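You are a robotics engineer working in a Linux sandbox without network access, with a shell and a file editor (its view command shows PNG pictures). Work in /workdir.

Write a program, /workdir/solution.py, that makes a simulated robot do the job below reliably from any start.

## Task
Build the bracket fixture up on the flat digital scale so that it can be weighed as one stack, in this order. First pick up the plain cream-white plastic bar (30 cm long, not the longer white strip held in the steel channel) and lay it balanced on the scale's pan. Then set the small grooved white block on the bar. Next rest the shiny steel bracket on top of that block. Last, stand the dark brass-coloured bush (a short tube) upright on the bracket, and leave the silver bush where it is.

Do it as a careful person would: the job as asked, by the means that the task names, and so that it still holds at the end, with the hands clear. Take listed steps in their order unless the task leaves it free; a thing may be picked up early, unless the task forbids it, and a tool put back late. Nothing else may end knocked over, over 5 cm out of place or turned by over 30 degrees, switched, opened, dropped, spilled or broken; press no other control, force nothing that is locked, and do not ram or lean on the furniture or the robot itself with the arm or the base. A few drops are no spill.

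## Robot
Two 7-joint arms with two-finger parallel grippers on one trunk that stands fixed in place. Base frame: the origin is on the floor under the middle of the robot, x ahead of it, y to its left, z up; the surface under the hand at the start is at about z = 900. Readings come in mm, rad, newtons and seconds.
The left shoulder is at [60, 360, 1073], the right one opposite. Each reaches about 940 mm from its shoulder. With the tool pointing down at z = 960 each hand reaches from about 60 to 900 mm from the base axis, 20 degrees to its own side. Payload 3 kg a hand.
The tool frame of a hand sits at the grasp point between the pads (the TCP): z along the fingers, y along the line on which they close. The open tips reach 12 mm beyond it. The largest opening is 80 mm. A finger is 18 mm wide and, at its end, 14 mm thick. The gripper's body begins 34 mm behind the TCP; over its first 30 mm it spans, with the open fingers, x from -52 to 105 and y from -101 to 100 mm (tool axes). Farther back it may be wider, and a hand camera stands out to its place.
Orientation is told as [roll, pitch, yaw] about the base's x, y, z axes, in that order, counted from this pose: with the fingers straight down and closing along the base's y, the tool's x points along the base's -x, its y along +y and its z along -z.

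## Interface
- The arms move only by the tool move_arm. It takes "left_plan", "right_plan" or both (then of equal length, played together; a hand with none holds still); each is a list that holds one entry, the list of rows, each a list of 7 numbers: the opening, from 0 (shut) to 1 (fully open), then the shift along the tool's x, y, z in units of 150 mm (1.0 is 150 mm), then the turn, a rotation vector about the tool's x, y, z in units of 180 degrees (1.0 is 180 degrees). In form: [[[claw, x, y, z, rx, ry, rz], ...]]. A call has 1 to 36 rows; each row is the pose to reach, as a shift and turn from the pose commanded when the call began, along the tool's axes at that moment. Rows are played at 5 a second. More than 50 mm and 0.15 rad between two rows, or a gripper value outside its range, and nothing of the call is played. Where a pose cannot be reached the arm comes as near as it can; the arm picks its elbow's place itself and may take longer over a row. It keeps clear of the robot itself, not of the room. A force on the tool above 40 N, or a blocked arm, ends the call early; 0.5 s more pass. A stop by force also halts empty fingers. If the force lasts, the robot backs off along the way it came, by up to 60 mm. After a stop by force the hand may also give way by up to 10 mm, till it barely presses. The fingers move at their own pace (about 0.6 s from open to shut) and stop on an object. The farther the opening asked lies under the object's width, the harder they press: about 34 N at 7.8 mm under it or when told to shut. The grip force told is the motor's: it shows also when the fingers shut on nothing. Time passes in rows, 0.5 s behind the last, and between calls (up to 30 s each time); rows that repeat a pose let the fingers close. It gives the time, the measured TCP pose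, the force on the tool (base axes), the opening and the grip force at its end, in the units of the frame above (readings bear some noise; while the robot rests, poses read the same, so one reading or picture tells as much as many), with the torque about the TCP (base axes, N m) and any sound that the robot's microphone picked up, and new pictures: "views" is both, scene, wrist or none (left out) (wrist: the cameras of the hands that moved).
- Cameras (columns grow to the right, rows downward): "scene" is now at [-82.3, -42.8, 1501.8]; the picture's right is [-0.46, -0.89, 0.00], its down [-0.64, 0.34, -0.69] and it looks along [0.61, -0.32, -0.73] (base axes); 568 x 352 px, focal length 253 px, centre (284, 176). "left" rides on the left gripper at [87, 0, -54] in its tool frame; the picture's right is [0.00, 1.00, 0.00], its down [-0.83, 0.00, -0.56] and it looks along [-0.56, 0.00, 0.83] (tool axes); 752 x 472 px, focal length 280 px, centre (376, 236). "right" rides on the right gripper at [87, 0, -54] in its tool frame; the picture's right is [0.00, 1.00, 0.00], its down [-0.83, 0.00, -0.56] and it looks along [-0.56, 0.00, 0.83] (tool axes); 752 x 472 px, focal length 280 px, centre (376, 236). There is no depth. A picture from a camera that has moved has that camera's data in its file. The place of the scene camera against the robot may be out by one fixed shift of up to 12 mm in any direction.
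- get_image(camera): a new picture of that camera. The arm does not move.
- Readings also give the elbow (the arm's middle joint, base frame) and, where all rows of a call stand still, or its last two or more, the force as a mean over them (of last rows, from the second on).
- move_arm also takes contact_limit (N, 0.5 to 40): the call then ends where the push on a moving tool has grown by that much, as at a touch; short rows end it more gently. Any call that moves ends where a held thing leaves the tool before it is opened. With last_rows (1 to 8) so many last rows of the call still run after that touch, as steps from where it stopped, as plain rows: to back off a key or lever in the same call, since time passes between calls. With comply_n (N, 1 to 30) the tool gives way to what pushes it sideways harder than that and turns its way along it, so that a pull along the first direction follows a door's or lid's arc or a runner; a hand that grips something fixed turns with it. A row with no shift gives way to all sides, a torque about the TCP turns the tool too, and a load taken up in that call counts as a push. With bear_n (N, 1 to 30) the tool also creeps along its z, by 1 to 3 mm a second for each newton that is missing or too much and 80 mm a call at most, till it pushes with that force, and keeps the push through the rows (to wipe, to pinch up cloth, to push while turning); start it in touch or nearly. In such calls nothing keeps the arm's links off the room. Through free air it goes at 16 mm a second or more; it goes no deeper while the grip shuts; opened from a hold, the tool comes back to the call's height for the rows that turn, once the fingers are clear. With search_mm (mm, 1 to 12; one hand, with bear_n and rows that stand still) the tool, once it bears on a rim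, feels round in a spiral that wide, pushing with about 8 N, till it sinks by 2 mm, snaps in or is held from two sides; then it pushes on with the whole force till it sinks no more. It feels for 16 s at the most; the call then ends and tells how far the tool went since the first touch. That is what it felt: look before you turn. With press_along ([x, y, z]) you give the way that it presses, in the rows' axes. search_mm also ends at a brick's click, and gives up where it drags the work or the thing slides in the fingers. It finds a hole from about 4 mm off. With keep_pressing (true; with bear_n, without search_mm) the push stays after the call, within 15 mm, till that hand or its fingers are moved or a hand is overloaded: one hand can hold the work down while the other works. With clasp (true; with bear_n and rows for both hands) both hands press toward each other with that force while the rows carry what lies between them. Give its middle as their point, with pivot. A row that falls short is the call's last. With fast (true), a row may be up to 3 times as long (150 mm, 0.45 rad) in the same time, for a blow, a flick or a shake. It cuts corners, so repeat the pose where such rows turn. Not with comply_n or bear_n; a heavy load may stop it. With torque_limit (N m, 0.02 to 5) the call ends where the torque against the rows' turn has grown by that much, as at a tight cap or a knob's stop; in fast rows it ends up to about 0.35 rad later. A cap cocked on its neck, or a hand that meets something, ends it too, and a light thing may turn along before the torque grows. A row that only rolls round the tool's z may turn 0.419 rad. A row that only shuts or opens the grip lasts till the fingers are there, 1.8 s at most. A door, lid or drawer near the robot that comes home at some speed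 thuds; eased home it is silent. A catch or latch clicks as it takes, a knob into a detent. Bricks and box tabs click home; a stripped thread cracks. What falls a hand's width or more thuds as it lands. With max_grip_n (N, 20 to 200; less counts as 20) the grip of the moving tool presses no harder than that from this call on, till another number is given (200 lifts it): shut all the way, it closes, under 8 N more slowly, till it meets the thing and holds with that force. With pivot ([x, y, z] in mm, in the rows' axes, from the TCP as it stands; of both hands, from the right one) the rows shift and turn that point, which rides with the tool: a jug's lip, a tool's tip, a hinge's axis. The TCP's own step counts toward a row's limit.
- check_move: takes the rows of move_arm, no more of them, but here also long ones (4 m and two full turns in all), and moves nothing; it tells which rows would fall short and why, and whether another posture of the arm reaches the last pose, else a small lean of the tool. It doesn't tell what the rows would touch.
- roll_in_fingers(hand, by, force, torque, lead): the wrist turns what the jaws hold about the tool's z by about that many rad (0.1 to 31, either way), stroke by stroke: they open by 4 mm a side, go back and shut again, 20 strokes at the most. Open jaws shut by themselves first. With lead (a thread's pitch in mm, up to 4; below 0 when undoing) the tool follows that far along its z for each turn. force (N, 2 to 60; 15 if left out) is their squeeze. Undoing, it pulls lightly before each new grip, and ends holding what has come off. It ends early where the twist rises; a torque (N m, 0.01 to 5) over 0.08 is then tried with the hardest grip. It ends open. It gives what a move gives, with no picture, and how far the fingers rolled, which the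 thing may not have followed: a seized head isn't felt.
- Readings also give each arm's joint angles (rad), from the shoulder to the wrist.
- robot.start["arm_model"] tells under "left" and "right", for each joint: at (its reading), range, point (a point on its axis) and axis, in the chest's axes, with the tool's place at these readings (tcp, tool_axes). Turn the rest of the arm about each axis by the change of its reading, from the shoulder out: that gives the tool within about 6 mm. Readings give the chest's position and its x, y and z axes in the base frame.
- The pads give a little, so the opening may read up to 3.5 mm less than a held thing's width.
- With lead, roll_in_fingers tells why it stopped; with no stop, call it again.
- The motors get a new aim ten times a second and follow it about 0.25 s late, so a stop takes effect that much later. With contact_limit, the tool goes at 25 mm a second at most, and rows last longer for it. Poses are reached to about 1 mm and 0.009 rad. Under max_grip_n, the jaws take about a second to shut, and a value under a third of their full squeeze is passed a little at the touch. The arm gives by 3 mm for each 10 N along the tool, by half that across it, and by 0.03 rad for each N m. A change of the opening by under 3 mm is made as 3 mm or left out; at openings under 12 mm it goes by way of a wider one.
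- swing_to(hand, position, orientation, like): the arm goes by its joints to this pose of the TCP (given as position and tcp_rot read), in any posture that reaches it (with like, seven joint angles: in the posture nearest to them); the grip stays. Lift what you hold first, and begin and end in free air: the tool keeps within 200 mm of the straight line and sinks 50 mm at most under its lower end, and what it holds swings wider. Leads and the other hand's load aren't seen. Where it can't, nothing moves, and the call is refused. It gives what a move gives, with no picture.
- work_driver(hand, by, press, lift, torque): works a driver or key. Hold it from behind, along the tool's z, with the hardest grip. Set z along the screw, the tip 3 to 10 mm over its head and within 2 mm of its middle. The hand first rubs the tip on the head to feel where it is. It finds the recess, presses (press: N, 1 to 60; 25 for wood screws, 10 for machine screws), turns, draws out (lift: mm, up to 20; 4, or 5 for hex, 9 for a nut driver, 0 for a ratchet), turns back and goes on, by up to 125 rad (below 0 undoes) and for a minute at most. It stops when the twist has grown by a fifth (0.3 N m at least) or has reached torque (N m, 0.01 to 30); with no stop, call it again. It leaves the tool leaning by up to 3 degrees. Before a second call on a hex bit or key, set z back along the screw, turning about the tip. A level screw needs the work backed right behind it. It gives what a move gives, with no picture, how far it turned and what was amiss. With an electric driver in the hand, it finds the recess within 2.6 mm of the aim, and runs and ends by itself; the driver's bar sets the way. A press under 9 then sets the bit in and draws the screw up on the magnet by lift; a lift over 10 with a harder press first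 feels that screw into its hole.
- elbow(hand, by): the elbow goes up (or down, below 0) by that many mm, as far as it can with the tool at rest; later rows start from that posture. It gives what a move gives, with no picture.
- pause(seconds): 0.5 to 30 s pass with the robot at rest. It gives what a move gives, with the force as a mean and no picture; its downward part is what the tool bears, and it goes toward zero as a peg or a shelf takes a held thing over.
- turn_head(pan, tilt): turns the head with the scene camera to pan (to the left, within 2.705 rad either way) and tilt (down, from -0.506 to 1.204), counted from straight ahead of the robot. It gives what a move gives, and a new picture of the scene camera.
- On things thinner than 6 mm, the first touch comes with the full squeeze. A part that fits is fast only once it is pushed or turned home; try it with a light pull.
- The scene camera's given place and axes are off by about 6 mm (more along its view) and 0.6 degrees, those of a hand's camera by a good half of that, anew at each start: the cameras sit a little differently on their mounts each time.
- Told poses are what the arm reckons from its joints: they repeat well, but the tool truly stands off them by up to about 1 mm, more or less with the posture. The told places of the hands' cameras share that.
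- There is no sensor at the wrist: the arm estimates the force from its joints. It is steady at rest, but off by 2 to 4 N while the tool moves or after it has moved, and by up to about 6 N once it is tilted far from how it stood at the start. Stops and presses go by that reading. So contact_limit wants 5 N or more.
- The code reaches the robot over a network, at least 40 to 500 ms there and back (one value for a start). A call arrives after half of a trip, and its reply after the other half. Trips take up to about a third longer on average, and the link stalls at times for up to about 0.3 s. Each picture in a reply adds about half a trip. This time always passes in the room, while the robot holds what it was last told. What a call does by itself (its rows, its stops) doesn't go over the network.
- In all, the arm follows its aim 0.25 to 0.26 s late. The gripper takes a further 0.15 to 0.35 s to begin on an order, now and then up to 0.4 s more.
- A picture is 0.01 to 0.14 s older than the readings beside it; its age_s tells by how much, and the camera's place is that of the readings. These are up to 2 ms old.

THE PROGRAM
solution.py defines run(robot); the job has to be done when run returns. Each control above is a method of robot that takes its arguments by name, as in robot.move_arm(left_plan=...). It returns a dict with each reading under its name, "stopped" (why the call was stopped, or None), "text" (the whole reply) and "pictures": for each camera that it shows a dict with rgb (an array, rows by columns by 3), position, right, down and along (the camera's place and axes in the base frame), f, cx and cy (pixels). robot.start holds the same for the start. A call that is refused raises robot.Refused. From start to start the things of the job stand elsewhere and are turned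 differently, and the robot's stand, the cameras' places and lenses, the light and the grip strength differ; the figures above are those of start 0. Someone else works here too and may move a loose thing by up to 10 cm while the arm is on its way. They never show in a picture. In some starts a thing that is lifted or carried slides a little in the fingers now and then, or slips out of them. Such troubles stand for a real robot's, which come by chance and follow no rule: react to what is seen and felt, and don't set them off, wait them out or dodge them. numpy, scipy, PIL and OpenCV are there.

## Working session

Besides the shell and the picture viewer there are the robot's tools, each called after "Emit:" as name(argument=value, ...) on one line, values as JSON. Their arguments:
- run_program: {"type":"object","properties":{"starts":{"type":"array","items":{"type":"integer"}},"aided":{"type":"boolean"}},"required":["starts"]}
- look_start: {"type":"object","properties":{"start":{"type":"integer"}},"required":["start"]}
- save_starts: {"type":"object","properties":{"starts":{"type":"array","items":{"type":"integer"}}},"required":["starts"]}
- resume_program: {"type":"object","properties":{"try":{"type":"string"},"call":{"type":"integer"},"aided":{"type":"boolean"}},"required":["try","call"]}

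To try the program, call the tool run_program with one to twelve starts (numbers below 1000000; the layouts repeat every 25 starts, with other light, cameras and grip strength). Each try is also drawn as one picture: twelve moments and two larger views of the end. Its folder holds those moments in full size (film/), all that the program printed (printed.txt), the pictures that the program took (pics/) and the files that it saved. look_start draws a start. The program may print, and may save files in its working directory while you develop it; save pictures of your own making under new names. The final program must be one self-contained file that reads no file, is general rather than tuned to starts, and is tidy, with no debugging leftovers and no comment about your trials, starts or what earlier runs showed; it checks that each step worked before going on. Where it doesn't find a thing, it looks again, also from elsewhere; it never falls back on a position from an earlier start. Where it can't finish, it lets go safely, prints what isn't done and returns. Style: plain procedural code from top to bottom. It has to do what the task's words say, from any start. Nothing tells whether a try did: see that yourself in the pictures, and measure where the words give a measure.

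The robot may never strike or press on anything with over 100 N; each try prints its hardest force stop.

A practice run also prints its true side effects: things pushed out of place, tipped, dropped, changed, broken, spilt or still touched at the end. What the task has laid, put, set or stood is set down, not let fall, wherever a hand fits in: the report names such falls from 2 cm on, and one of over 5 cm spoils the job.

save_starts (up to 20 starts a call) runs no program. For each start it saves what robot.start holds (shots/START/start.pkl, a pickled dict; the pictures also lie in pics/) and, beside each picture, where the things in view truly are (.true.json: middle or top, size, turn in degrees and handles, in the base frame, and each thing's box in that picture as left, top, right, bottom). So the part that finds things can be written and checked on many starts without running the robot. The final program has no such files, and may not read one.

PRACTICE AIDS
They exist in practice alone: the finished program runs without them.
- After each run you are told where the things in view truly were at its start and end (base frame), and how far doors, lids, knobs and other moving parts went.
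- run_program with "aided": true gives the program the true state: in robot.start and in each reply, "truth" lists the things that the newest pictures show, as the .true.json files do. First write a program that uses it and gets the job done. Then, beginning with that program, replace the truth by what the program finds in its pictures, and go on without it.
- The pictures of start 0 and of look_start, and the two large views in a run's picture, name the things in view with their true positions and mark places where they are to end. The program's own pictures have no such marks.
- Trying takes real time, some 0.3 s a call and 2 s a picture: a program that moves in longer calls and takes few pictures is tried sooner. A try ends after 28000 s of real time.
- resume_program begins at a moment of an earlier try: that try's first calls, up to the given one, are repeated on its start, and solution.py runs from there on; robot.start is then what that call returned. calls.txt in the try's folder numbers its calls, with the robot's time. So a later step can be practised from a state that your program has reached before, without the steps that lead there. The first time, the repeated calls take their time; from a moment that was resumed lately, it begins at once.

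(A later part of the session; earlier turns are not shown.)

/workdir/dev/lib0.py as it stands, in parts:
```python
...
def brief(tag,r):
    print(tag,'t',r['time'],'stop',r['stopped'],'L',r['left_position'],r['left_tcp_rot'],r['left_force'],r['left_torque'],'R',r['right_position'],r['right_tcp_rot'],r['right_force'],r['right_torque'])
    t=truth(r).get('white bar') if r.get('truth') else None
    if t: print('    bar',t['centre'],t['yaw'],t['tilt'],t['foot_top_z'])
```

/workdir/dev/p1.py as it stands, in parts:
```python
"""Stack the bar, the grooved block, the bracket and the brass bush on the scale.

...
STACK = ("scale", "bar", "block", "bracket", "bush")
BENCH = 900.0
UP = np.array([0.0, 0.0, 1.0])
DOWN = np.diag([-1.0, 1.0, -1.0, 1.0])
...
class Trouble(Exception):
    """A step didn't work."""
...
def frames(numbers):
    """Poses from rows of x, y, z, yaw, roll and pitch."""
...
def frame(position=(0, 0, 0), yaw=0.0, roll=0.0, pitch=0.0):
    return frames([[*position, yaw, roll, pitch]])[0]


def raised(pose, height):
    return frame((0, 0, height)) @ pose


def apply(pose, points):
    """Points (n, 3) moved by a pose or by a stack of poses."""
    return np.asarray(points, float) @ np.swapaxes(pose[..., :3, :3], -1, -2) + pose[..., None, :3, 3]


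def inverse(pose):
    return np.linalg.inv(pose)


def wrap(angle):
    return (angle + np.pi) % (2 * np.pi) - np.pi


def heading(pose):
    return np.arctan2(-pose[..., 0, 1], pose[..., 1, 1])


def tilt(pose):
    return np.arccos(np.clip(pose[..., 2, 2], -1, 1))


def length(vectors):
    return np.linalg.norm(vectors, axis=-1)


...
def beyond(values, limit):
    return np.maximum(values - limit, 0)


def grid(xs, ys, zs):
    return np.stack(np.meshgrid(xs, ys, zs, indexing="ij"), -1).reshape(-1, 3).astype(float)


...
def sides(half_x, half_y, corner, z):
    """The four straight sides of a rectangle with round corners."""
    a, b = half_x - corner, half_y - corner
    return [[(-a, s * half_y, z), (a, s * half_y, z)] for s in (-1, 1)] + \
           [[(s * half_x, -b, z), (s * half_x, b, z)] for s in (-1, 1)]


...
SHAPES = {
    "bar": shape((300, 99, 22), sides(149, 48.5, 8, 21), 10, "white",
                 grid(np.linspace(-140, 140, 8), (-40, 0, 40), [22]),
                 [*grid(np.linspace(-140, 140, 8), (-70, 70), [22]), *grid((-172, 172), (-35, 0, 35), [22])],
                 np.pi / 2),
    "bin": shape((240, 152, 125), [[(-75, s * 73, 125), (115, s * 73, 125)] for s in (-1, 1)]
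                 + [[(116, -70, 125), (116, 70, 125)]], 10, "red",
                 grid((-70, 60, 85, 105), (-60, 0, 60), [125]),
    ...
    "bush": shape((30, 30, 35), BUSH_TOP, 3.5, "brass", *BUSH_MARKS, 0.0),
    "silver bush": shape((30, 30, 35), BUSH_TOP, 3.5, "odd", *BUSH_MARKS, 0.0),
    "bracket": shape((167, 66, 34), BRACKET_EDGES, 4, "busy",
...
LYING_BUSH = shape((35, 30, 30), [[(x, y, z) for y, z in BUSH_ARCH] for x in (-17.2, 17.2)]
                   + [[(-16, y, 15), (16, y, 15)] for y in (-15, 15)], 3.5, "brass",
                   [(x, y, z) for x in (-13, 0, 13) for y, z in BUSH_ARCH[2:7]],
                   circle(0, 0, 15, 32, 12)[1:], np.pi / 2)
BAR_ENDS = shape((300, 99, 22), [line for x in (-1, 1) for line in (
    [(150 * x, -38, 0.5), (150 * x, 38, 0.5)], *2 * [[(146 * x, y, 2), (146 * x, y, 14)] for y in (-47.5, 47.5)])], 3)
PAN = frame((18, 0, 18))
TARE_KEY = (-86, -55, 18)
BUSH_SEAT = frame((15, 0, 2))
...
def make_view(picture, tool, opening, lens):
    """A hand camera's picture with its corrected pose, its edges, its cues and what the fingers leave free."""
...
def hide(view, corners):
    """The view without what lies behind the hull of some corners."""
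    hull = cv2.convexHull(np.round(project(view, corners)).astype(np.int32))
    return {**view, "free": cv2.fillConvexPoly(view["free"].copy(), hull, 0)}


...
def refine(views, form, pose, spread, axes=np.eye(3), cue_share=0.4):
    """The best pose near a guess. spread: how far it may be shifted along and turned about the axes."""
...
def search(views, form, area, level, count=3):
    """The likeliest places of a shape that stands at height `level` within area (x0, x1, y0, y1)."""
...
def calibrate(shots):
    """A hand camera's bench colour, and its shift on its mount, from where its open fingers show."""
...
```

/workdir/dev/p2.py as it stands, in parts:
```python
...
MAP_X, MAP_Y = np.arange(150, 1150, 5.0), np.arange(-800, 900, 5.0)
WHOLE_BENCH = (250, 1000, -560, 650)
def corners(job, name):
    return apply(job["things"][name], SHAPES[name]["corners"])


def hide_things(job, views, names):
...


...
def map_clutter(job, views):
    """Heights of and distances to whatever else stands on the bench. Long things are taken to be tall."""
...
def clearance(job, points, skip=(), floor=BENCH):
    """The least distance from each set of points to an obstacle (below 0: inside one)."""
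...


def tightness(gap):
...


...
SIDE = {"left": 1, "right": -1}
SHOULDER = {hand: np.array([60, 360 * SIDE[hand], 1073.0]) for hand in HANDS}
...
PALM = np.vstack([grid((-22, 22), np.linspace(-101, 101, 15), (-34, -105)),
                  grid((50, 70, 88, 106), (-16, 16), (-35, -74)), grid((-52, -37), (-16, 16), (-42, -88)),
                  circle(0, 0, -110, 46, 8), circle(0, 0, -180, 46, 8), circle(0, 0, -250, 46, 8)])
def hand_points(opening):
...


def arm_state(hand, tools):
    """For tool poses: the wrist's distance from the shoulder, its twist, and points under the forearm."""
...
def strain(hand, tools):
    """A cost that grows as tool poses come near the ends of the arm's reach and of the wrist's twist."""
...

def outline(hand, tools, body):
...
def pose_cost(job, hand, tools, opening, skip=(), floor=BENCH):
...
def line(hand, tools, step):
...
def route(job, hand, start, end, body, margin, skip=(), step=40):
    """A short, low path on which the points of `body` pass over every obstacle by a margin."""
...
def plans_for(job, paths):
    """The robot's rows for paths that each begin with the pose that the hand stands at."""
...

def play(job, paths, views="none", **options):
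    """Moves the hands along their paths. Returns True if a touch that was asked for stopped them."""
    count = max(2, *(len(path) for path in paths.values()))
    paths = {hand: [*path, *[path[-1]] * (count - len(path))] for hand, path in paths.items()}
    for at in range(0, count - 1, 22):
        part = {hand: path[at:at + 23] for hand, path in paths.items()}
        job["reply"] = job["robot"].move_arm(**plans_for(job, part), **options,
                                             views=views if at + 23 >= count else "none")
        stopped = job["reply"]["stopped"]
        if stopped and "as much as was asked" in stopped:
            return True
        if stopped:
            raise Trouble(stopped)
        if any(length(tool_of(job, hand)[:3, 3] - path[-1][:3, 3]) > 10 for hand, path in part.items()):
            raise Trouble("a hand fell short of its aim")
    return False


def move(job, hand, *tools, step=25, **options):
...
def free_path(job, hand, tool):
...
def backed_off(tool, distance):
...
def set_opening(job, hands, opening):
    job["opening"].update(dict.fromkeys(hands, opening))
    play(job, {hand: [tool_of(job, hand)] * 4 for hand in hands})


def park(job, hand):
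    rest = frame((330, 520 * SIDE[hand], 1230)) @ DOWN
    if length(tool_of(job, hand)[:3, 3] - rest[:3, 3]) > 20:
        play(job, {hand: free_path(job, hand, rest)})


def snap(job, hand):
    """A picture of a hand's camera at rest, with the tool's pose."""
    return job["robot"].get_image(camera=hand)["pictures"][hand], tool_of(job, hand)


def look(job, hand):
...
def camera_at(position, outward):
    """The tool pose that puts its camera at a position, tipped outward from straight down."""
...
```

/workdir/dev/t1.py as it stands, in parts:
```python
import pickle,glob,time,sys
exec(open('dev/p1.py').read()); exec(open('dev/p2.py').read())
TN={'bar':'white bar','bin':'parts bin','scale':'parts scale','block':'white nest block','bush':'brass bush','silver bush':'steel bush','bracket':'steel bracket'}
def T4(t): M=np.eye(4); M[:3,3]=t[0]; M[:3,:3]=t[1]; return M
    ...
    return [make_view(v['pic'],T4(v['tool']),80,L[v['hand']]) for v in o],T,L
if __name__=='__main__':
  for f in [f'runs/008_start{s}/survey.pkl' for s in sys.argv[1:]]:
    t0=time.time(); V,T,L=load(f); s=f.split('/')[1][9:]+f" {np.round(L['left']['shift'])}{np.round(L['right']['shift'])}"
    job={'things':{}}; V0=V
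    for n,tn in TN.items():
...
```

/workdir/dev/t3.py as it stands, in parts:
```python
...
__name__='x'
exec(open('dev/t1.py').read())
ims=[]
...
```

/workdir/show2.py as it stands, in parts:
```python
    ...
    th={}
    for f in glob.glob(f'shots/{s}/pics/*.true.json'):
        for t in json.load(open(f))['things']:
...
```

```bash
cd /workdir && python3 - <<'E'
s=open('dev/p1.py').read()
s=s.replace("+ [[(116, -70, 125), (116, 70, 125)]], 10,","+ [[(x, -70, 125), (x, 70, 125)] for x in (108, 117)], 10,")
open('dev/p1.py','w').write(s)
s=open('dev/p2.py').read()
s=s.replace('''SHAPES[name]["corners"])''','''job["forms"][name]["corners"])''')
s=s.replace('''    count = max(2, *(len(path) for path in paths.values()))
    paths = {hand: [*path, *[path[-1]] * (count - len(path))] for hand, path in paths.items()}
    for at''','''    count = max(len(path) for path in paths.values()) + 1
    paths = {hand: [*path, *[path[-1]] * (count - len(path))] for hand, path in paths.items()}
    for at''')
s=s.replace('def play(job, paths, views="none", **options):','def play(job, paths, **options):')
s=s.replace('''move_arm(**plans_for(job, part), **options,
                                             views=views if at + 23 >= count else "none")''','''move_arm(**plans_for(job, part), views="none", **options)''')
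s=s.replace("[tool_of(job, hand)] * 4 for","[tool_of(job, hand)] * 3 for")
open('dev/p2.py','w').write(s)
s=open('dev/t1.py').read()
s=s.replace("job={'things':{}}","job={'things':{},'forms':dict(SHAPES)}")
open('dev/t1.py','w').write(s)
E
cat > dev/p3.py <<'E'


# ---------------------------------------------------------------- finding the things

SURVEY = [(((370, 480, 1330), 22), ((480, 60, 1260), 34)),
          (((510, 300, 1260), 34), ((510, -280, 1260), 34)),
          (((480, -60, 1260), 34), ((370, -440, 1330), 22)),
          (((330, 200, 1330), 15), ((330, -200, 1330), 15))]


def support_of(name):
    return STACK[STACK.index(name) - 1]


def seat(job, name):
    """The place on its support where a thing belongs."""
    support = support_of(name)
    offset = {"scale": PAN, "bracket": BUSH_SEAT}.get(support, frame((0, 0, SHAPES[support]["size"][2])))
    return job["things"][support] @ offset


def in_place(job, name):
    if name not in job["things"] or name == "scale":
        return name in job["things"]
    if not in_place(job, support_of(name)) or job["forms"][name] is not SHAPES[name]:
        return False
    offset = inverse(seat(job, name)) @ job["things"][name]
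    return length(offset[:2, 3]) < (32 if name == "bar" else 16) and abs(offset[2, 3]) < 6 and tilt(offset) < 0.15


def resting_places(job, name):
    """The heights that a thing may rest at, each with what bears it there."""
    places = [(BENCH, None)]
    if name == "bar":
        places.append((BENCH + SHAPES["bin"]["size"][2], None))
    if name in STACK:
        places += [(seat(job, upper)[2, 3], lower) for lower, upper in zip(STACK, STACK[1:STACK.index(name) + 1])
                   if lower in job["things"]]
    return places


def passes(form, edge, cue):
    return edge > form["needs"][0] and cue > form["needs"][1]


def find(job, name, views, area):
    """Notes where a thing is within an area, and returns whether the views show it."""
    fits = []
    for form in [SHAPES[name]] + [LYING_BUSH] * (name == "bush"):
        spread = (3, 3, 0, 0, 0, 0.04 if form["turn"] else 0)
        for level, bearer in resting_places(job, name):
            within = area
            if bearer:
                low, high = corners(job, bearer).min(0), corners(job, bearer).max(0)
                within = (max(area[0], low[0]), min(area[1], high[0]), max(area[2], low[1]), min(area[3], high[1]))
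            if min(within[1] - within[0], within[3] - within[2]) < 10:
                continue
            for guess in search(views, form, within, level):
                pose, edge, cue = refine(views, form, guess, spread)
                if passes(form, edge, cue if not bearer or name != "block" else 1):
                    fits.append((edge + 0.4 * cue, pose, form))
    if fits:
        _, job["things"][name], job["forms"][name] = max(fits, key=lambda fit: fit[0])
    return bool(fits)


def around(pose, radius):
    x, y = pose[:2, 3]
    return x - radius, x + radius, y - radius, y + radius


def confirm(job, name, views):
    """Finds a thing again near its last known place, and returns by how much it is out of that place."""
    before, form = job["things"].pop(name), job["forms"][name]
    if not find(job, name, views, around(before, 130)):
        job["lost"][name] = before
        raise Trouble(f"the {name} isn't where it was")
    turn = wrap(heading(job["things"][name]) - heading(before))
    if form["turn"] == 0 or (form["turn"] == np.pi / 2 and abs(turn) > np.pi / 2):
        job["things"][name] = job["things"][name] @ frame(yaw=np.pi if form["turn"] else -turn)
    if job["forms"][name] is not form:
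        return np.inf
    return length(corners(job, name) - apply(before, form["corners"])).max()


def survey(job):
    """Looks the bench over with both hands, from other places each time, and finds what isn't known yet."""
    shift = np.array([(0, 0, 0), (40, 50, -30), (-40, -50, 20)][job["surveys"] % 3])
    job["surveys"] += 1
    set_opening(job, HANDS, 80)
    shots = {hand: [] for hand in HANDS}
    for places in SURVEY:
        play(job, {hand: line(hand, [tool_of(job, hand), camera_at(position + shift, outward)], 45)
                   for hand, (position, outward) in zip(HANDS, places)})
        for hand in HANDS:
            shots[hand].append(snap(job, hand))
    job["lens"] = job["lens"] or {hand: calibrate(shots[hand]) for hand in HANDS}
    views = [make_view(picture, tool, 80, job["lens"][hand]) for hand in HANDS for picture, tool in shots[hand]]
    for name in SHAPES:
        if name not in job["things"]:
            find(job, name, views, WHOLE_BENCH)
        if name != "scale" and not (name in STACK and in_place(job, name)):
            views = hide_things(job, views, [name])
    job["clutter"] = map_clutter(job, views)
    park(job)


def close_views(job, place):
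    """Three views of a place from the nearer hand."""
    hand = "left" if place[1] > 0 else "right"
    out = place[:2] - SHOULDER[hand][:2]
    set_opening(job, [hand], 80)
    views = []
    for aside, back in ((-90, 60), (90, 60), (0, 150)):
        back = max(back, length(out) - 620)
        tool = frame((*place[:2], 1180), np.arctan2(out[1], out[0])) @ camera_at(
            (-back, aside, 0), min(34, np.degrees(back / 280)))
        play(job, {hand: free_path(job, hand, tool)})
        views.append(look(job, hand))
    park(job)
    return views


def look_for(job, name):
    """Looks for a thing near where it was lost, then all over the bench."""
    last = job["lost"].pop(name, None)
    if last is None or not find(job, name, close_views(job, last[:3, 3]), around(last, 220)):
        survey(job)
    if name not in job["things"]:
        raise Trouble(f"the {name} isn't to be seen")


# ---------------------------------------------------------------- the bar, too wide to grip

BAR_OPENING = 48
BAR_LEAN = np.radians(22)
BAR_RIM = np.vstack([grid(np.linspace(-150, 150, 31), (-50, 50), [0]), grid((-150, 150), np.linspace(-40, 40, 9), [0])])


def cradle(bars, hand, spin, gap=0):
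    """The tool pose whose slanted fingers reach under one end of the bar; the two hands make a V."""
    end = frame(yaw=np.pi * (hand == "left")) @ frame((-150 - gap, 0, 0), pitch=-BAR_LEAN)
    return bars @ end @ DOWN @ frame((9, 0, 6), yaw=spin)


def cradle_paths(bars, spins, gaps=0):
    gaps = np.broadcast_to(gaps, len(bars))
    return {hand: [cradle(bar, hand, spins[hand], gap) for bar, gap in zip(bars, gaps)] for hand in HANDS}


def bar_path(start, end, step=25):
    """Poses of the bar from one to another, starting and ending gently."""
    first = np.r_[start[:3, 3], heading(start), 0, 0]
    change = np.r_[end[:3, 3] - start[:3, 3], wrap(heading(end) - heading(start)), 0, 0]
    count = 4 + int((length(change[:3]) + 250 * abs(change[3])) / step)
    return frames(first + np.outer(1 - np.cos(np.linspace(0, np.pi, count)), change) / 2)


def bar_goals(job, start, spin_choices):
    """Places for the bar on the pan and the hands' spins for each, the roomiest first."""
    pan = seat(job, "bar")
    shifts = [shift for shift in grid(*[np.arange(-16, 17, 8)] * 2, [0]) if length(shift) < 20]
    turns = np.radians(np.arange(-97.5, 98, 7.5))
    numbers = np.array([[*(pan[:3, 3] + shift), np.pi / 2 + turn, 0, 0] for turn in turns for shift in shifts])
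    goals = frames(numbers)
    key = np.abs(apply(inverse(goals), apply(job["things"]["scale"], [TARE_KEY]))[:, 0, :2]) - (150, 50)
    cost = (2 * tightness(clearance(job, apply(goals, BAR_RIM), ["bar"], pan[2, 3])) + 2 * tightness(key.max(1) - 6)
            + (length(numbers[:, :3] - pan[:3, 3]) / 9) ** 2 + np.abs(wrap(numbers[:, 3] - heading(start))))
    first = np.r_[start[:3, 3], heading(start), 0, 0]
    on_the_way = np.array([frames(first + share * (numbers - first)) for share in np.linspace(0, 1, 8)])
    on_the_way[..., 2, 3] = start[2, 3]
    spins = {}
    for hand in HANDS:
        costs = [sum(pose_cost(job, hand, cradle(raised(goals, 8), hand, spin, gap), BAR_OPENING, ["bar"])
                     for gap in (0, 14)) / 2 + strain(hand, cradle(on_the_way, hand, spin)).max(0)
                 for spin in spin_choices[hand]]
        spins[hand] = np.array(spin_choices[hand])[np.argmin(costs, 0)]
        cost += np.min(costs, 0)
    order = np.argsort(cost)
    order = order[np.sort(np.unique(numbers[order, 3], return_index=True)[1])]
    return [(goals[k], {hand: spins[hand][k] for hand in HANDS}) for k in order[:8]]


def choose_bar_goal(job, start, spin_choices):
    for goal, spins in bar_goals(job, start, spin_choices):
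        above = raised(goal, start[2, 3] - goal[2, 3])
        paths = cradle_paths([*bar_path(start, above, 40), *bar_path(above, raised(goal, 8), 60)], spins)
        lead_in = {hand: line(hand, [tool_of(job, hand), paths[hand][0]], 45) for hand in HANDS}
        count = max(len(path) for path in lead_in.values())
        if reachable(job, {hand: [*lead_in[hand], *[paths[hand][0]] * (count - len(lead_in[hand])), *paths[hand]]
                           for hand in HANDS}):
            return goal, spins
    raise Trouble("the hands can't take the bar to the pan")


def carry_bar(job, end, step=25, **options):
    """Moves the cradle; the bar's pose is noted as it goes."""
    touched = play(job, cradle_paths(bar_path(job["things"]["bar"], end, step), job["cradle"]), **options)
    job["things"]["bar"] = end
    return touched


def leave_bar(job):
    """Draws the hands apart, so that the bar settles, and lifts them away."""
    play(job, cradle_paths([job["things"]["bar"]] * 12, job["cradle"], np.linspace(0, 4, 12) ** 2))
    job["cradle"] = None
    play(job, {hand: line(hand, [tool_of(job, hand), raised(tool_of(job, hand), 120)], 20) for hand in HANDS})


def lay_bar(job):
    if job["things"]["bar"][1, 0] < 0:
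        job["things"]["bar"] = job["things"]["bar"] @ frame(yaw=np.pi)
    job["opening"].update(dict.fromkeys(HANDS, BAR_OPENING))
    goal, spins = choose_bar_goal(job, raised(job["things"]["bar"], 55), dict.fromkeys(HANDS, (0, np.pi)))
    play(job, {hand: free_path(job, hand, cradle(raised(job["things"]["bar"], 110), hand, spins[hand], 18))
               for hand in HANDS})
    if confirm(job, "bar", [look(job, hand) for hand in HANDS]) > 20:
        raise Trouble("the bar has been moved")

    bar = job["things"]["bar"]
    under = raised(bar, max(-4, BENCH + 26 - bar[2, 3]))
    if play(job, {hand: line(hand, [tool_of(job, hand), cradle(raised(bar, 60), hand, spins[hand], 18),
                                    cradle(under, hand, spins[hand], 18)], 8) for hand in HANDS}, contact_limit=10):
        raise Trouble("a hand met something beside the bar")
    play(job, cradle_paths([under] * 6, spins, np.linspace(18, 0, 6)))
    job["cradle"], job["things"]["bar"] = spins, under
    carry_bar(job, raised(bar, 55), 10)

    for _ in range(3):
        carry_bar(job, raised(goal, job["things"]["bar"][2, 3] - goal[2, 3]))
        views = [look(job, hand) for hand in HANDS]
        if refine(views, BAR_ENDS, job["things"]["bar"], (1, 3, 4, 0.02, 0.01, 0.01), job["things"]["bar"][:3, :3])[1] < 0.1:
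            raise Trouble("the bar isn't in the hands")
        if confirm(job, "scale", hide_things(job, views, ["bar", "bin"])) < 12:
            break
        goal = choose_bar_goal(job, job["things"]["bar"], {hand: [spins[hand]] for hand in HANDS})[0]

    carry_bar(job, raised(goal, 50))
    if carry_bar(job, raised(goal, 8), 5, contact_limit=12):
        raise Trouble("something is in the way over the pan")
    leave_bar(job)
    confirm(job, "bar", [look(job, hand) for hand in HANDS])


# ---------------------------------------------------------------- the things that one hand takes

# Where a thing is pinched: the point between the fingertips, the width there, the opening, and a handicap.
PINCHES = {
    "block": [((x, 0, 3), 60, 80, abs(x) / 12) for x in (0, -22, 22)],
    "bracket": [((-19, 4, 3), 47, 72, 0), ((16, 0.5, 8), 64, 80, 1), ((11, 32, 13), 2, 26, 5), ((20, -31, 9), 2, 26, 5)],
    "bush": [((0, 0, 13), 30, 54, 0)],
}


def grips(job, name):
    """Tool poses in a thing's own frame, each with its width, opening and handicap."""
    if job["forms"][name] is LYING_BUSH:
        return ([(frame(yaw=yaw) @ frame((-5, 0, 17), pitch=np.radians(-20)) @ DOWN, 30, 54, 0) for yaw in (0, np.pi)]
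                + [(frame((0, 0, 17), yaw) @ DOWN, 35, 50, 0) for yaw in (-np.pi / 2, np.pi / 2)])
    return [(frame((x, y, z + 12 * np.cos(lean) + 9 * abs(np.sin(lean))), yaw, pitch=lean) @ DOWN,
             width, opening, handicap + (lean / 0.35) ** 2)
            for (x, y, z), width, opening, handicap in PINCHES[name]
            for yaw in np.linspace(0, 2 * np.pi, 12 if name == "bush" else 2, endpoint=False)
            for lean in np.radians(np.arange(-18, 46, 9))]


def reach_cost(job, name, hand, tools, opening, floor):
    """The cost of tool poses at a thing and on the way to it; between the bracket's walls the jaws must lie along it."""
    skip, across = [name], 0
    if name == "bush" and "bracket" in job["things"] and floor > BENCH + 50:
        skip, across = [name, "bracket"], (tools[..., :3, 1] @ job["things"]["bracket"][:3, 1] / 0.2) ** 2
    return across + np.maximum(*(pose_cost(job, hand, backed_off(tools, distance), opening, skip, floor)
                                 for distance in (0, 70)))


def stack_goals(job, name):
    """Poses of a thing on its seat, with a cost: the bracket must leave a hand room for the bush."""
    turns = np.radians(np.arange(0, 360, 15))
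    goals = seat(job, name) @ frames([[0, 0, 0, turn, 0, 0] for turn in turns])
    costs = 0.5 * np.abs(np.sin(turns)) * (name == "block")
    if name == "bracket":
        later = np.array([goals @ BUSH_SEAT @ frame((0, 0, 25), yaw) @ DOWN for yaw in (-np.pi / 2, np.pi / 2)])
        costs = np.min([pose_cost(job, hand, later, 44, [name], goals[0, 2, 3]) for hand in HANDS], (0, 1))
    return goals, costs


def upending_goals(job):
    """Poses on free bench that stand a lying bush all but upright or, at a cost, only lay it there."""
    spots = grid(np.arange(420, 760, 40), np.arange(-200, 520, 40), [BENCH])
    costs = beyond(130, clearance(job, spots[:, None], ["bush"]) + 30) / 8 + length(spots - job["things"]["bush"][:3, 3]) / 150
    goals, goal_costs = [], []
    for k in np.argsort(costs)[:5]:
        for yaw in np.radians(np.arange(0, 360, 30)):
            for pitch, middle, handicap in ((75, 20.8, 0), (-75, 20.8, 0), (0, 15, 25)):
                goals.append(frame(spots[k] + middle * UP, yaw, pitch=np.radians(pitch)) @ frame((0, 0, -15)))
                goal_costs.append(costs[k] + handicap)
    return np.array(goals), np.array(goal_costs)


def carry_path(job, name, hand, grip, start, goal):
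    """From a tool pose that holds a thing to just over the thing's goal."""
    size = job["forms"][name]["size"]
    load = apply(inverse(grip), grid(*(np.linspace(-s / 2, s / 2, int(s / 12) + 2) for s in size[:2]), (0, size[2])))
    body = np.vstack([hand_points(size[1]), load])
    return [start, *route(job, hand, raised(start, 22), raised(goal @ grip, 22), body, 20, [name], 25)]


def choose_transfer(job, name, goals, goal_costs):
    """The roomiest hand, grip and goal that the arm can really reach."""
    pose = job["things"][name]
    picks = [(handicap + reach_cost(job, name, hand, pose @ grip, opening, pose[2, 3]), hand, grip, width, opening)
             for hand in HANDS for grip, width, opening, handicap in grips(job, name)]
    options = []
    for cost, hand, grip, width, opening in sorted(picks, key=lambda pick: pick[0])[:40]:
        tools = goals @ grip
        twist = arm_state(hand, tools)[1] - arm_state(hand, pose @ grip)[1]
        costs = (cost + goal_costs + 0.3 * np.abs(twist)
                 + reach_cost(job, name, hand, tools, min(80, width + 16), goals[:, 2, 3].min()))
        costs += sum(6 * np.exp(-length(apply(pose @ grip, PALM) - failed).mean() / 30) for failed in job["failed"])
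        options += [(costs[k], hand, grip, width, opening, goals[k]) for k in np.argsort(costs)[:2]]
    for _, hand, grip, width, opening, goal in sorted(options, key=lambda option: option[0])[:30]:
        tool = pose @ grip
        path = [*free_path(job, hand, backed_off(tool, 70)), *carry_path(job, name, hand, grip, tool, goal),
                goal @ grip, backed_off(goal @ grip, 70)]
        if reachable(job, {hand: path}):
            return hand, grip, width, opening, goal
    raise Trouble(f"no hand can take the {name} to its place")


def pick_up(job, name, hand, grip, width, opening):
    job["opening"][hand] = opening
    play(job, {hand: free_path(job, hand, backed_off(job["things"][name] @ grip, 70))})
    if confirm(job, name, [look(job, hand)]) > 15:
        raise Trouble(f"the {name} has been moved")
    tool = job["things"][name] @ grip
    job["failed"].append(apply(tool, PALM))
    move(job, hand, backed_off(tool, 55))
    if move(job, hand, tool, step=5, contact_limit=7):
        raise Trouble(f"the hand met something on its way to the {name}")
    set_opening(job, [hand], 0)
    if abs(job["reply"][hand + "_grip_width"] - width) > 7:
        job["opening"][hand] = opening
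        raise Trouble(f"the grip on the {name} missed")
    job["failed"].pop()
    job["held"] = hand, name, inverse(job["things"][name]) @ tool_of(job, hand)


def check_hold(job):
    """Sees how the held thing sits in the fingers now."""
    hand, name, grip = job["held"]
    view, form = look(job, hand), job["forms"][name]
    tool = view["tool"]
    pose, edge, _ = refine([view], form, tool @ inverse(grip), (4, 1, 3, 0.02, 0.08, 0.02), tool[:3, :3], 0)
    if edge > form["needs"][0]:
        job["held"] = hand, name, inverse(pose) @ tool
    return hide(view, apply(tool @ inverse(job["held"][2]), form["corners"]))


def lower(job, hand, depth):
    """Lowers a hand until it bears on something; a touch counts only if it is felt twice."""
    bottom, last = raised(tool_of(job, hand), -depth), np.inf
    while move(job, hand, bottom, step=1.5 if depth < 40 else 4, contact_limit=5):
        height = tool_of(job, hand)[2, 3]
        if last - height < 2:
            return True
        last = height
    return False


def release(job):
    hand, name, grip = job["held"]
    job["things"][name] = tool_of(job, hand) @ inverse(grip)
    job["held"] = None
    set_opening(job, [hand], min(80, job["reply"][hand + "_grip_width"] + 16))
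    move(job, hand, backed_off(tool_of(job, hand), 70), step=10)


def put_down(job, goal):
    hand, name, grip = job["held"]
    play(job, {hand: carry_path(job, name, hand, grip, tool_of(job, hand), goal)})
    check_hold(job)
    tool = goal @ job["held"][2]
    move(job, hand, raised(tool, 20), raised(tool, 9), step=8)
    if not lower(job, hand, 19):
        raise Trouble(f"nothing bears the {name}")
    if tool_of(job, hand)[2, 3] > tool[2, 3] + 8:
        raise Trouble(f"something is under the {name}")
    release(job)
    set_opening(job, [hand], 80)
    confirm(job, name, [look(job, hand)])


def stack_up(job, name):
    goals, costs = upending_goals(job) if job["forms"][name] is LYING_BUSH else stack_goals(job, name)
    hand, grip, width, opening, goal = choose_transfer(job, name, goals, costs)
    pick_up(job, name, hand, grip, width, opening)
    put_down(job, goal)


# ---------------------------------------------------------------- the job

def let_go(job, trouble):
    """After a step that failed: sets down what is still held, and draws the hands back."""
    if job["cradle"]:
        bar = job["things"]["bar"]
        carry_bar(job, raised(bar, BENCH + 26 - bar[2, 3]), 5, contact_limit=8)
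        leave_bar(job)
        job["lost"]["bar"] = job["things"].pop("bar")
    if job["held"]:
        hand, name, grip = job["held"]
        if "left the tool" not in str(trouble):
            lower(job, hand, tool_of(job, hand)[2, 3] - BENCH)
        release(job)
        job["lost"][name] = job["things"].pop(name)
    for hand in HANDS:
        tool = tool_of(job, hand)
        if tool[2, 3] < BENCH + 140:
            set_opening(job, [hand], job["opening"][hand])
            move(job, hand, backed_off(tool, 50), step=10)


def check_stack(job):
    """Looks at the whole stack again from several sides."""
    views = close_views(job, job["things"]["bar"][:3, 3])
    for k in range(len(STACK) - 1, 0, -1):
        confirm(job, STACK[k], hide_things(job, views, STACK[k + 1:]))
    return in_place(job, STACK[-1])


def run(robot):
    job = {"robot": robot, "reply": robot.start, "opening": dict.fromkeys(HANDS, 80), "lens": None, "surveys": 0,
           "things": {}, "forms": dict(SHAPES), "clutter": [], "lost": {}, "failed": [], "held": None, "cradle": None}
    for _ in range(20):
        name = next((name for name in STACK if not in_place(job, name)), None)
        try:
            if name is None:
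                if check_stack(job):
                    print("The stack stands on the scale.")
                    return
            elif name not in job["things"]:
                look_for(job, name)
            elif name == "bar":
                lay_bar(job)
            else:
                stack_up(job, name)
        except (Trouble, robot.Refused) as trouble:
            print("Trying again:", trouble)
            let_go(job, trouble)
        park(job)
    print("Not done:", ", ".join(name for name in STACK[1:] if not in_place(job, name)))
E
python3 - <<'E'
s=open('/workdir/dev/p2.py').read()
a=s.index('def park('); b=s.index('def snap(')
s=s[:a]+'''def park(job):
    rests = {hand: frame((330, 520 * SIDE[hand], 1200)) @ DOWN for hand in HANDS}
    paths = {hand: free_path(job, hand, rest) for hand, rest in rests.items()
             if length(tool_of(job, hand)[:3, 3] - rest[:3, 3]) > 20}
    if paths:
        play(job, paths)


'''+s[b:]
open('/workdir/dev/p2.py','w').write(s)
E
cat > dev/harness.py <<'E'


# ==== DEV HARNESS
import pickle as _pk, time as _time, traceback as _tb, builtins as _bi
_TN={'bar':'white bar','bin':'parts bin','scale':'parts scale','block':'white nest block','bush':'brass bush','silver bush':'steel bush','bracket':'steel bracket'}
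_D={'truth':{},'t':0,'n':0,'rec':[],'t0':_time.time()}
_LOG=open('log.txt','w')
def _log(*a):
    _bi.print(f"[{_D['n']} {_D['t']:.0f}s]",*a,file=_LOG,flush=True)
def print(*a):
    _log('PRINT',*a); _bi.print(*[str(x)[:70] for x in a])
def _ps(p): return f"({p[0,3]:.1f},{p[1,3]:.1f},{p[2,3]:.1f} y{np.degrees(heading(p)):.0f} t{np.degrees(tilt(p)):.0f})"
def _err(job,name,p):
    t=_D['truth'].get(_TN[name])
    if not t: return ''
    c=apply(p,[[0,0,job['forms'][name]['size'][2]/2]])[0]
    return f" err {np.round(c-t['centre'],1)} true y{t['yaw']} t{t['tilt']} z{t['foot_top_z']}"
class _R:
    def __init__(s,r): s.r=r; s.start=r.start; s.Refused=r.Refused
    def __getattr__(s,k):
        f=getattr(s.r,k)
        def g(**kw):
            r=f(**kw); _D['n']+=1; _D['t']=r.get('time',_D['t'])
            if r.get('pictures'): _D['truth'].update({t['name']:t for t in r.get('truth',[])})
            if k=='check_move' and 'fall short' in r['text']: _log('check:',r['text'][:150])
            if k=='move_arm' and (r['stopped'] or 'out of reach' in r['text']):
                _log('move:',(r['stopped'] or [l for l in r['text'].split('\n') if 'out of reach' in l][0])[:130],*[(r[h+'_position'],r[h+'_force'],r[h+'_grip_width']) for h in HANDS if h+'_plan' in kw])
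            return r
        return g
def _wrap(name,after=None,before=None):
    f=globals()[name]
    def g(*a,**k):
        if before: before(*a,**k)
        r=f(*a,**k)
        if after: after(r,*a,**k)
        return r
    globals()[name]=g
_D['fits']=[]
_wrap('refine',lambda r,*a,**k:_D['fits'].append((r,a[1])))
def _fits(n=3):
    F=sorted(_D['fits'],key=lambda f:-f[0][1]-.4*f[0][2]); out=[]
    for (p,e,c),form in F:
        if all(length(p[:3,3]-q[:3,3])>4 for q,_ in out): out.append((p,f"{'L' if form is LYING_BUSH else ''}{_ps(p)} {e:.2f}/{c:.2f}"))
    _D['fits'].clear(); return ' | '.join(s for _,s in out[:n])
_wrap('find',lambda r,job,name,*a,**k:_log('find',name,r,(_ps(job['things'][name])+_err(job,name,job['things'][name])) if r else ('true',_D['truth'].get(_TN[name],{}).get('centre')),'::',_fits()),lambda job,name,*a,**k:(_log('  other fits',_fits()) if _D['fits'] else 0))
def _snap(r,job,hand):
    _D['rec'].append(dict(n=_D['n'],hand=hand,pic=r[0],tool=r[1],width=job['reply'][hand+'_grip_width'],truth=dict(_D['truth']),things=dict(job['things']),held=job['held'],lens=job['lens'],cradle=job['cradle']))
_wrap('snap',_snap)
_wrap('choose_bar_goal',lambda r,job,*a:_log('bar goal',_ps(r[0]),r[1],'pan',_ps(seat(job,'bar'))))
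_wrap('choose_transfer',lambda r,job,name,*a:_log('transfer',name,r[0],'grip',np.round(r[1][:3,3]),'lean',round(np.degrees(tilt(r[1]@DOWN))),'w',r[2],'tool',_ps(job['things'][name]@r[1]@DOWN),'goal',_ps(r[4]),'stretch',np.round(arm_state(r[0],job['things'][name]@r[1])[0]),'clear',np.round(clearance(job,outline(r[0],job['things'][name]@r[1],hand_points(r[3])),[name])),np.round(clearance(job,outline(r[0],r[4]@r[1],hand_points(r[2]+16)),[name,'bracket'],r[4][2,3]))))
_wrap('pick_up',lambda r,job,name,hand,*a:_log('picked',name,'width',job['reply'][hand+'_grip_width']))
def _hb(job): _D['g']=job['held'][2]; _D['fits'].clear()
def _ha(r,job):
    hand,name,g=job['held']; t=tool_of(job,hand); d=_D['g']@inverse(g)
    _log('hold',name,'w',job['reply'][hand+'_grip_width'],'change',_ps(d),'nominal',_err(job,name,t@inverse(_D['g'])),'fit',_err(job,name,t@inverse(g)).split(' true')[0],'::',_fits(1))
_wrap('check_hold',_ha,_hb)
_wrap('release',None,lambda job:_log('release',job['held'][1],_ps(tool_of(job,job['held'][0])@inverse(job['held'][2])),job['reply'][job['held'][0]+'_force']))
_wrap('leave_bar',None,lambda job:_log('leave bar',*[(job['reply'][h+'_position'],job['reply'][h+'_force']) for h in HANDS]))
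_run=run
def run(robot):
    try: _run(_R(robot))
    except BaseException:
        _log(_tb.format_exc()); raise
    finally:
        _log('end, real',round(_time.time()-_D['t0']))
        _pk.dump(_D['rec'],open('rec.pkl','wb'))
E
cat > dev/build.sh <<'E'
#!/bin/sh
cd /workdir
if [ "$1" = final ]; then cat dev/p1.py dev/p2.py dev/p3.py > solution.py; else cat dev/p1.py dev/p2.py dev/p3.py dev/harness.py > solution.py; fi
python3 -m py_compile solution.py; rm -rf __pycache__
E
chmod +x dev/build.sh; dev/build.sh
cat > dev/t4.py <<'E'
import pickle,glob,time,sys,json
for f in ('p1','p2','p3'): exec(open(f'dev/{f}.py').read())
TN={'bar':'white bar','bin':'parts bin','scale':'parts scale','block':'white nest block','bush':'brass bush','silver bush':'steel bush','bracket':'steel bracket'}
ref=pickle.load(open('dev/job19.pkl','rb'))
def truthjob(s):
    th={}
    for f in glob.glob(f'shots/{s}/pics/*.true.json'):
        for t in json.load(open(f))['things']: th.setdefault(t['name'],t)
    job={'things':{},'forms':dict(SHAPES),'clutter':[],'failed':[],'opening':dict.fromkeys(HANDS,80)}
    for n,tn in TN.items():
        if tn in th:
            t=th[tn]; job['things'][n]=frame((*t['centre'][:2],t['foot_top_z'][0]),np.radians(t['yaw']+(90 if n in('bin','scale') else 180 if n=='bar' else 0)))
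    b=job['things']['bin'][:2,3]; G=grid(MAP_X,MAP_Y,[0]).reshape(len(MAP_X),len(MAP_Y),3)[...,:2]-b
    job['clutter']=[(945,length(G-(453,25))-78),(1030,length(beyond(np.abs(G-(290,-370)),np.array((110,165)))))]
    return job
def tool_of(job,hand): return frame((330,520*SIDE[hand],1200))@DOWN
def reachable(job,paths): return True
def ps(p): return f"({p[0,3]:.0f},{p[1,3]:.0f} y{np.degrees(heading(p)):.0f})"
if __name__=='__main__':
  for s in sys.argv[1:]:
    job=truthjob(s); t0=time.time()
    goal,sp=bar_goals(job,raised(job['things']['bar'],55),dict.fromkeys(HANDS,(0,np.pi)))[0]
    o=f"{s}: bar y{np.degrees(heading(goal)):.0f} sh{(goal-seat(job,'bar'))[:2,3].round()} {[int(sp[h]>1) for h in HANDS]} rim{clearance(job,apply(goal,BAR_RIM),['bar'],918):.0f} "
    for h in HANDS:
        T=cradle(raised(goal,8),h,sp[h],7); o+=f"{h[0]}:c{clearance(job,outline(h,T,hand_points(48)),['bar']):.0f} s{arm_state(h,T)[0]:.0f} t{arm_state(h,T)[1]:.1f} "
    job['things']['bar']=goal
    for n in STACK[2:]:
        h,g,w,op,goal=choose_transfer(job,n,*stack_goals(job,n)); T=job['things'][n]@g
        P=np.array(carry_path(job,n,h,g,T,goal))
        o+=f"\n    {n} {h[0]} g{g[:2,3].round()} l{np.degrees(np.arcsin(-(g@DOWN)[2,0])):.0f} s{arm_state(h,T)[0]:.0f} t{arm_state(h,T)[1]:.1f} c{clearance(job,outline(h,T,hand_points(op)),[n]):.0f} -> {ps(goal)} t{arm_state(h,goal@g)[1]:.1f} c{clearance(job,outline(h,goal@g,hand_points(w+16)),[n,'bracket'],goal[2,3]):.0f} top{(P@inverse(g))[:,2,3].max():.0f} smax{arm_state(h,P)[0].max():.0f} n{len(P)}"
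        job['things'][n]=goal
    print(o.replace('\n    ',' | '),round(time.time()-t0,1),flush=True)
E
export OMP_NUM_THREADS=1 OPENBLAS_NUM_THREADS=1; (python3 dev/t4.py $(seq 0 12) > /tmp/a.txt 2>&1 &  python3 dev/t4.py $(seq 13 24) > /tmp/b.txt 2>&1; wait); cat /tmp/a.txt /tmp/b.txt
```

```text
0: bar y165 sh[-8.  8.] [0, 0] rim24 l:c15 s326 t1.6 r:c14 s611 t1.8  | block l g[22.  0.] l45 s670 t-1.5 c6 -> (480,-68 y150) t-2.0 c34 top962 smax670 n23 | bracket r g[-19.   4.] l-0 s600 t-0.5 c25 -> (480,-68 y-30) t1.2 c20 top1045 smax624 n32 | bush r g[0. 0.] l36 s681 t1.5 c20 -> (493,-76 y90) t-0.4 c51 top1020 smax681 n26 2.1
1: bar y165 sh[-8.  0.] [0, 0] rim75 l:c15 s310 t1.6 r:c29 s618 t1.7  | block l g[0. 0.] l-0 s548 t-1.6 c100 -> (480,-49 y165) t-1.8 c72 top962 smax551 n30 | bracket r g[ 20. -31.] l9 s580 t0.3 c19 -> (480,-49 y105) t0.3 c100 top988 smax674 n32 | bush l g[0. 0.] l-0 s547 t1.3 c27 -> (476,-35 y-45) t1.8 c86 top1020 smax551 n17 2.2
2: bar y-8 sh[0. 8.] [0, 0] rim49 l:c5 s583 t-2.1 r:c16 s474 t-2.2  | block l g[0. 0.] l-0 s472 t-1.2 c93 -> (438,152 y172) t-2.0 c100 top962 smax474 n18 | bracket r g[-19.   4.] l-0 s514 t-1.8 c29 -> (438,152 y-8) t-1.9 c100 top988 smax560 n17 | bush r g[0. 0.] l-0 s432 t-0.1 c49 -> (453,150 y142) t-0.3 c100 top1020 smax584 n15 2.4
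3: bar y82 sh[0. 0.] [0, 0] rim95 l:c59 s386 t-1.1 r:c41 s440 t-0.1  | block l g[0. 0.] l-0 s630 t2.3 c20 -> (488,221 y68) t2.3 c100 top962 smax637 n24 | bracket l g[-19.   4.] l-0 s626 t-0.2 c48 -> (488,221 y97) t-0.3 c100 top988 smax628 n22 | bush l g[0. 0.] l-0 s614 t-2.0 c89 -> (486,236 y38) t-1.9 c100 top1020 smax617 n22 2.2
4: bar y90 sh[0. 0.] [0, 0] rim100 l:c65 s344 t-0.9 r:c64 s425 t0.2  | block l g[0. 0.] l18 s693 t-0.9 c100 -> (488,160 y-90) t-0.2 c100 top962 smax694 n26 | bracket r g[-19.   4.] l9 s660 t1.8 c34 -> (488,160 y15) t1.7 c100 top988 smax665 n24 | bush l g[0. 0.] l-0 s612 t0.0 c31 -> (502,164 y-75) t-0.1 c100 top1020 smax616 n17 2.4
5: bar y90 sh[0. 0.] [0, 0] rim100 l:c65 s298 t-0.6 r:c37 s329 t0.4  | block l g[0. 0.] l-0 s536 t-0.8 c100 -> (438,52 y-90) t-0.1 c100 top962 smax538 n28 | bracket r g[16.  0.] l-0 s516 t0.3 c34 -> (438,52 y120) t0.5 c100 top1045 smax531 n25 | bush r g[0. 0.] l-9 s645 t-1.2 c86 -> (430,65 y-60) t-1.1 c100 top1020 smax647 n26 2.3
6: bar y172 sh[-8.  8.] [0, 1] rim53 l:c24 s332 t1.8 r:c5 s636 t-1.3  | block l g[0. 0.] l9 s464 t1.0 c19 -> (480,-48 y-8) t1.4 c72 top962 smax538 n21 | bracket r g[-19.   4.] l-0 s638 t-1.8 c50 -> (480,-48 y157) t-1.8 c63 top996 smax643 n19 | bush r g[0. 0.] l-0 s634 t-0.3 c59 -> (466,-42 y-53) t-0.3 c78 top1020 smax636 n18 2.1
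7: bar y165 sh[-8.  0.] [0, 0] rim41 l:c15 s310 t1.6 r:c14 s617 t1.7  | block l g[0. 0.] l-9 s618 t0.3 c77 -> (480,-50 y-15) t1.3 c22 top962 smax620 n24 | bracket r g[16.  0.] l9 s582 t0.4 c15 -> (480,-50 y105) t0.3 c42 top1045 smax604 n28 | bush l g[0. 0.] l-0 s434 t-1.6 c70 -> (476,-36 y75) t-1.3 c35 top1020 smax546 n20 2.6
8: bar y90 sh[0. 0.] [0, 0] rim84 l:c34 s353 t-1.0 r:c65 s456 t0.1  | block l g[0. 0.] l-0 s484 t0.7 c67 -> (488,212 y90) t-0.5 c100 top962 smax487 n18 | bracket l g[16.  0.] l27 s662 t-1.4 c44 -> (488,212 y-150) t-1.3 c100 top988 smax663 n24 | bush l g[0. 0.] l-9 s636 t-0.2 c40 -> (475,204 y-30) t0.0 c100 top1020 smax638 n24 2.3
9: bar y112 sh[0. 8.] [0, 0] rim65 l:c47 s310 t-0.0 r:c17 s477 t1.0  | block l g[0. 0.] l-0 s403 t0.7 c92 -> (517,-12 y-68) t0.3 c100 top962 smax516 n22 | bracket r g[ 20. -31.] l45 s675 t-3.1 c23 -> (517,-12 y-68) t-2.3 c75 top988 smax675 n22 | bush r g[0. 0.] l-0 s537 t2.0 c33 -> (523,-26 y52) t2.1 c100 top1020 smax541 n17 2.5
10: bar y90 sh[0. 0.] [0, 0] rim100 l:c65 s301 t-1.0 r:c58 s408 t0.1  | block l g[0. 0.] l-0 s628 t-1.8 c37 -> (438,197 y-90) t-0.4 c100 top962 smax630 n20 | bracket l g[-19.   4.] l-18 s660 t-0.1 c57 -> (438,197 y105) t-0.2 c100 top988 smax661 n24 | bush l g[0. 0.] l-0 s549 t-1.7 c71 -> (434,211 y105) t-1.7 c100 top1020 smax552 n20 2.4
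11: bar y165 sh[-8.  0.] [0, 0] rim26 l:c15 s350 t1.8 r:c14 s550 t1.8  | block l g[0. 0.] l-0 s556 t-0.7 c100 -> (430,-116 y45) t-0.7 c21 top962 smax559 n28 | bracket r g[-19.   4.] l-0 s514 t1.6 c47 -> (430,-116 y-30) t1.2 c22 top1045 smax542 n32 | bush l g[0. 0.] l-18 s637 t0.4 c29 -> (443,-124 y60) t-0.5 c42 top1020 smax638 n26 2.8
12: bar y105 sh[-8. -8.] [0, 0] rim22 l:c14 s295 t-0.9 r:c30 s530 t0.4  | block l g[0. 0.] l-0 s401 t-1.2 c30 -> (480,257 y105) t-0.3 c100 top962 smax413 n16 | bracket l g[-19.   4.] l-0 s623 t0.4 c50 -> (480,257 y-30) t0.5 c100 top988 smax625 n22 | bush l g[0. 0.] l18 s641 t-1.8 c67 -> (493,250 y-180) t-0.9 c100 top1020 smax643 n22 2.7
13: bar y75 sh[-8.  0.] [0, 0] rim23 l:c20 s398 t-1.0 r:c6 s333 t-0.0  | block l g[0. 0.] l9 s592 t-0.2 c19 -> (480,88 y-105) t-0.4 c100 top962 smax595 n22 | bracket r g[16.  0.] l-0 s449 t0.2 c36 -> (480,88 y-75) t0.3 c100 top988 smax537 n16 | bush l g[0. 0.] l-0 s459 t1.4 c44 -> (484,74 y135) t1.6 c100 top1020 smax519 n22 2.6
14: bar y-8 sh[-8.  8.] [0, 0] rim54 l:c5 s530 t-2.3 r:c24 s603 t-2.3  | block l g[0. 0.] l-0 s428 t0.6 c22 -> (420,288 y-8) t0.9 c100 top962 smax438 n16 | bracket l g[11. 32.] l9 s706 t-0.8 c92 -> (420,288 y112) t-0.1 c100 top988 smax708 n26 | bush l g[0. 0.] l-0 s429 t1.0 c19 -> (414,302 y-68) t1.3 c100 top1020 smax446 n19 2.5
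15: bar y165 sh[-8.  0.] [0, 0] rim75 l:c15 s349 t1.6 r:c29 s603 t1.8  | block l g[0. 0.] l36 s688 t-2.9 c32 -> (480,-94 y-15) t-1.7 c83 top962 smax688 n24 | bracket r g[-19.   4.] l-9 s596 t1.0 c20 -> (480,-94 y-45) t1.0 c100 top999 smax604 n27 | bush l g[0. 0.] l-9 s659 t0.3 c37 -> (491,-105 y105) t-0.8 c87 top1020 smax661 n26 2.5
16: bar y150 sh[-16.   0.] [0, 0] rim11 l:c13 s258 t1.2 r:c6 s572 t1.5  | block l g[0. 0.] l-0 s531 t1.3 c44 -> (472,-33 y-30) t1.0 c93 top962 smax534 n18 | bracket r g[16.  0.] l27 s683 t1.3 c58 -> (472,-33 y165) t1.2 c96 top988 smax684 n22 | bush r g[0. 0.] l27 s656 t-0.4 c2 -> (458,-29 y165) t-0.3 c100 top1020 smax681 n18 1.9
17: bar y68 sh[8. 0.] [0, 0] rim77 l:c30 s396 t-1.1 r:c35 s285 t-0.3  | block l g[0. 0.] l-0 s358 t-1.5 c100 -> (446,84 y-113) t-0.6 c100 top962 smax402 n18 | bracket r g[-19.   4.] l-0 s531 t1.0 c26 -> (446,84 y142) t0.9 c100 top996 smax548 n21 | bush l g[0. 0.] l-9 s637 t1.6 c51 -> (434,93 y22) t2.4 c100 top1020 smax639 n24 1.9
18: bar y165 sh[-8.  0.] [0, 1] rim38 l:c15 s404 t1.7 r:c14 s589 t-1.3  | block l g[0. 0.] l-0 s622 t1.2 c100 -> (480,-154 y150) t1.1 c22 top962 smax624 n30 | bracket r g[16.  0.] l-18 s650 t-0.1 c23 -> (480,-154 y165) t-1.6 c24 top997 smax651 n20 | bush l g[0. 0.] l-0 s634 t1.1 c18 -> (466,-150 y75) t-0.1 c70 top1020 smax643 n20 2.2
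19: bar y172 sh[-8. 16.] [0, 1] rim18 l:c24 s368 t1.8 r:c5 s622 t-1.3  | block l g[0. 0.] l-9 s640 t-0.4 c100 -> (480,-87 y-8) t-1.7 c83 top962 smax642 n24 | bracket r g[16.  0.] l27 s640 t-2.3 c11 -> (480,-87 y-68) t-2.3 c86 top988 smax644 n28 | bush r g[0. 0.] l9 s488 t1.0 c14 -> (486,-101 y113) t2.2 c69 top1020 smax504 n19 2.4
20: bar y90 sh[0. 0.] [0, 0] rim100 l:c65 s295 t-0.9 r:c65 s388 t0.1  | block l g[0. 0.] l-18 s673 t0.0 c100 -> (438,165 y90) t-0.5 c100 top962 smax674 n32 | bracket r g[16.  0.] l-18 s661 t-0.6 c47 -> (438,165 y-120) t-0.7 c100 top988 smax662 n24 | bush l g[0. 0.] l-9 s628 t0.6 c38 -> (430,152 y30) t0.8 c100 top1020 smax630 n26 2.4
21: bar y75 sh[0. 0.] [0, 0] rim29 l:c50 s357 t-1.1 r:c6 s345 t-0.2  | block l g[0. 0.] l9 s661 t-1.0 c100 -> (438,162 y-105) t-0.5 c100 top962 smax662 n28 | bracket r g[16.  0.] l-9 s392 t-0.7 c15 -> (438,162 y-120) t-0.7 c100 top988 smax525 n16 | bush l g[0. 0.] l-0 s594 t0.8 c55 -> (430,149 y-30) t0.8 c100 top1020 smax596 n22 2.7
22: bar y68 sh[0. 0.] [0, 0] rim85 l:c39 s436 t-1.1 r:c18 s338 t-0.3  | block l g[0. 0.] l18 s648 t-2.2 c100 -> (488,117 y-113) t-0.5 c100 top962 smax649 n28 | bracket l g[-19.   4.] l-9 s631 t1.5 c16 -> (488,117 y7) t1.5 c100 top988 smax636 n18 | bush r g[0. 0.] l-0 s632 t0.2 c41 -> (503,119 y-173) t0.1 c100 top1020 smax643 n17 2.7
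23: bar y-8 sh[-8.  8.] [0, 0] rim54 l:c5 s647 t-2.1 r:c24 s425 t-2.1  | block l g[0. 0.] l-18 s647 t0.5 c45 -> (480,87 y172) t1.3 c100 top962 smax648 n30 | bracket l g[16.  0.] l-0 s591 t1.5 c15 -> (480,87 y7) t1.5 c100 top988 smax595 n13 | bush l g[0. 0.] l-9 s642 t0.1 c34 -> (495,89 y127) t-0.1 c100 top1020 smax644 n26 2.2
24: bar y105 sh[8. 8.] [0, 1] rim100 l:c38 s274 t-0.4 r:c16 s441 t-2.5  | block l g[0. 0.] l-0 s353 t1.3 c86 -> (480,88 y105) t0.1 c100 top962 smax454 n22 | bracket r g[16.  0.] l9 s533 t-1.9 c21 -> (480,88 y-30) t-2.1 c100 top1003 smax558 n25 | bush l g[0. 0.] l-0 s636 t-0.6 c30 -> (493,80 y-150) t-0.7 c100 top1020 smax639 n18 2.4
```

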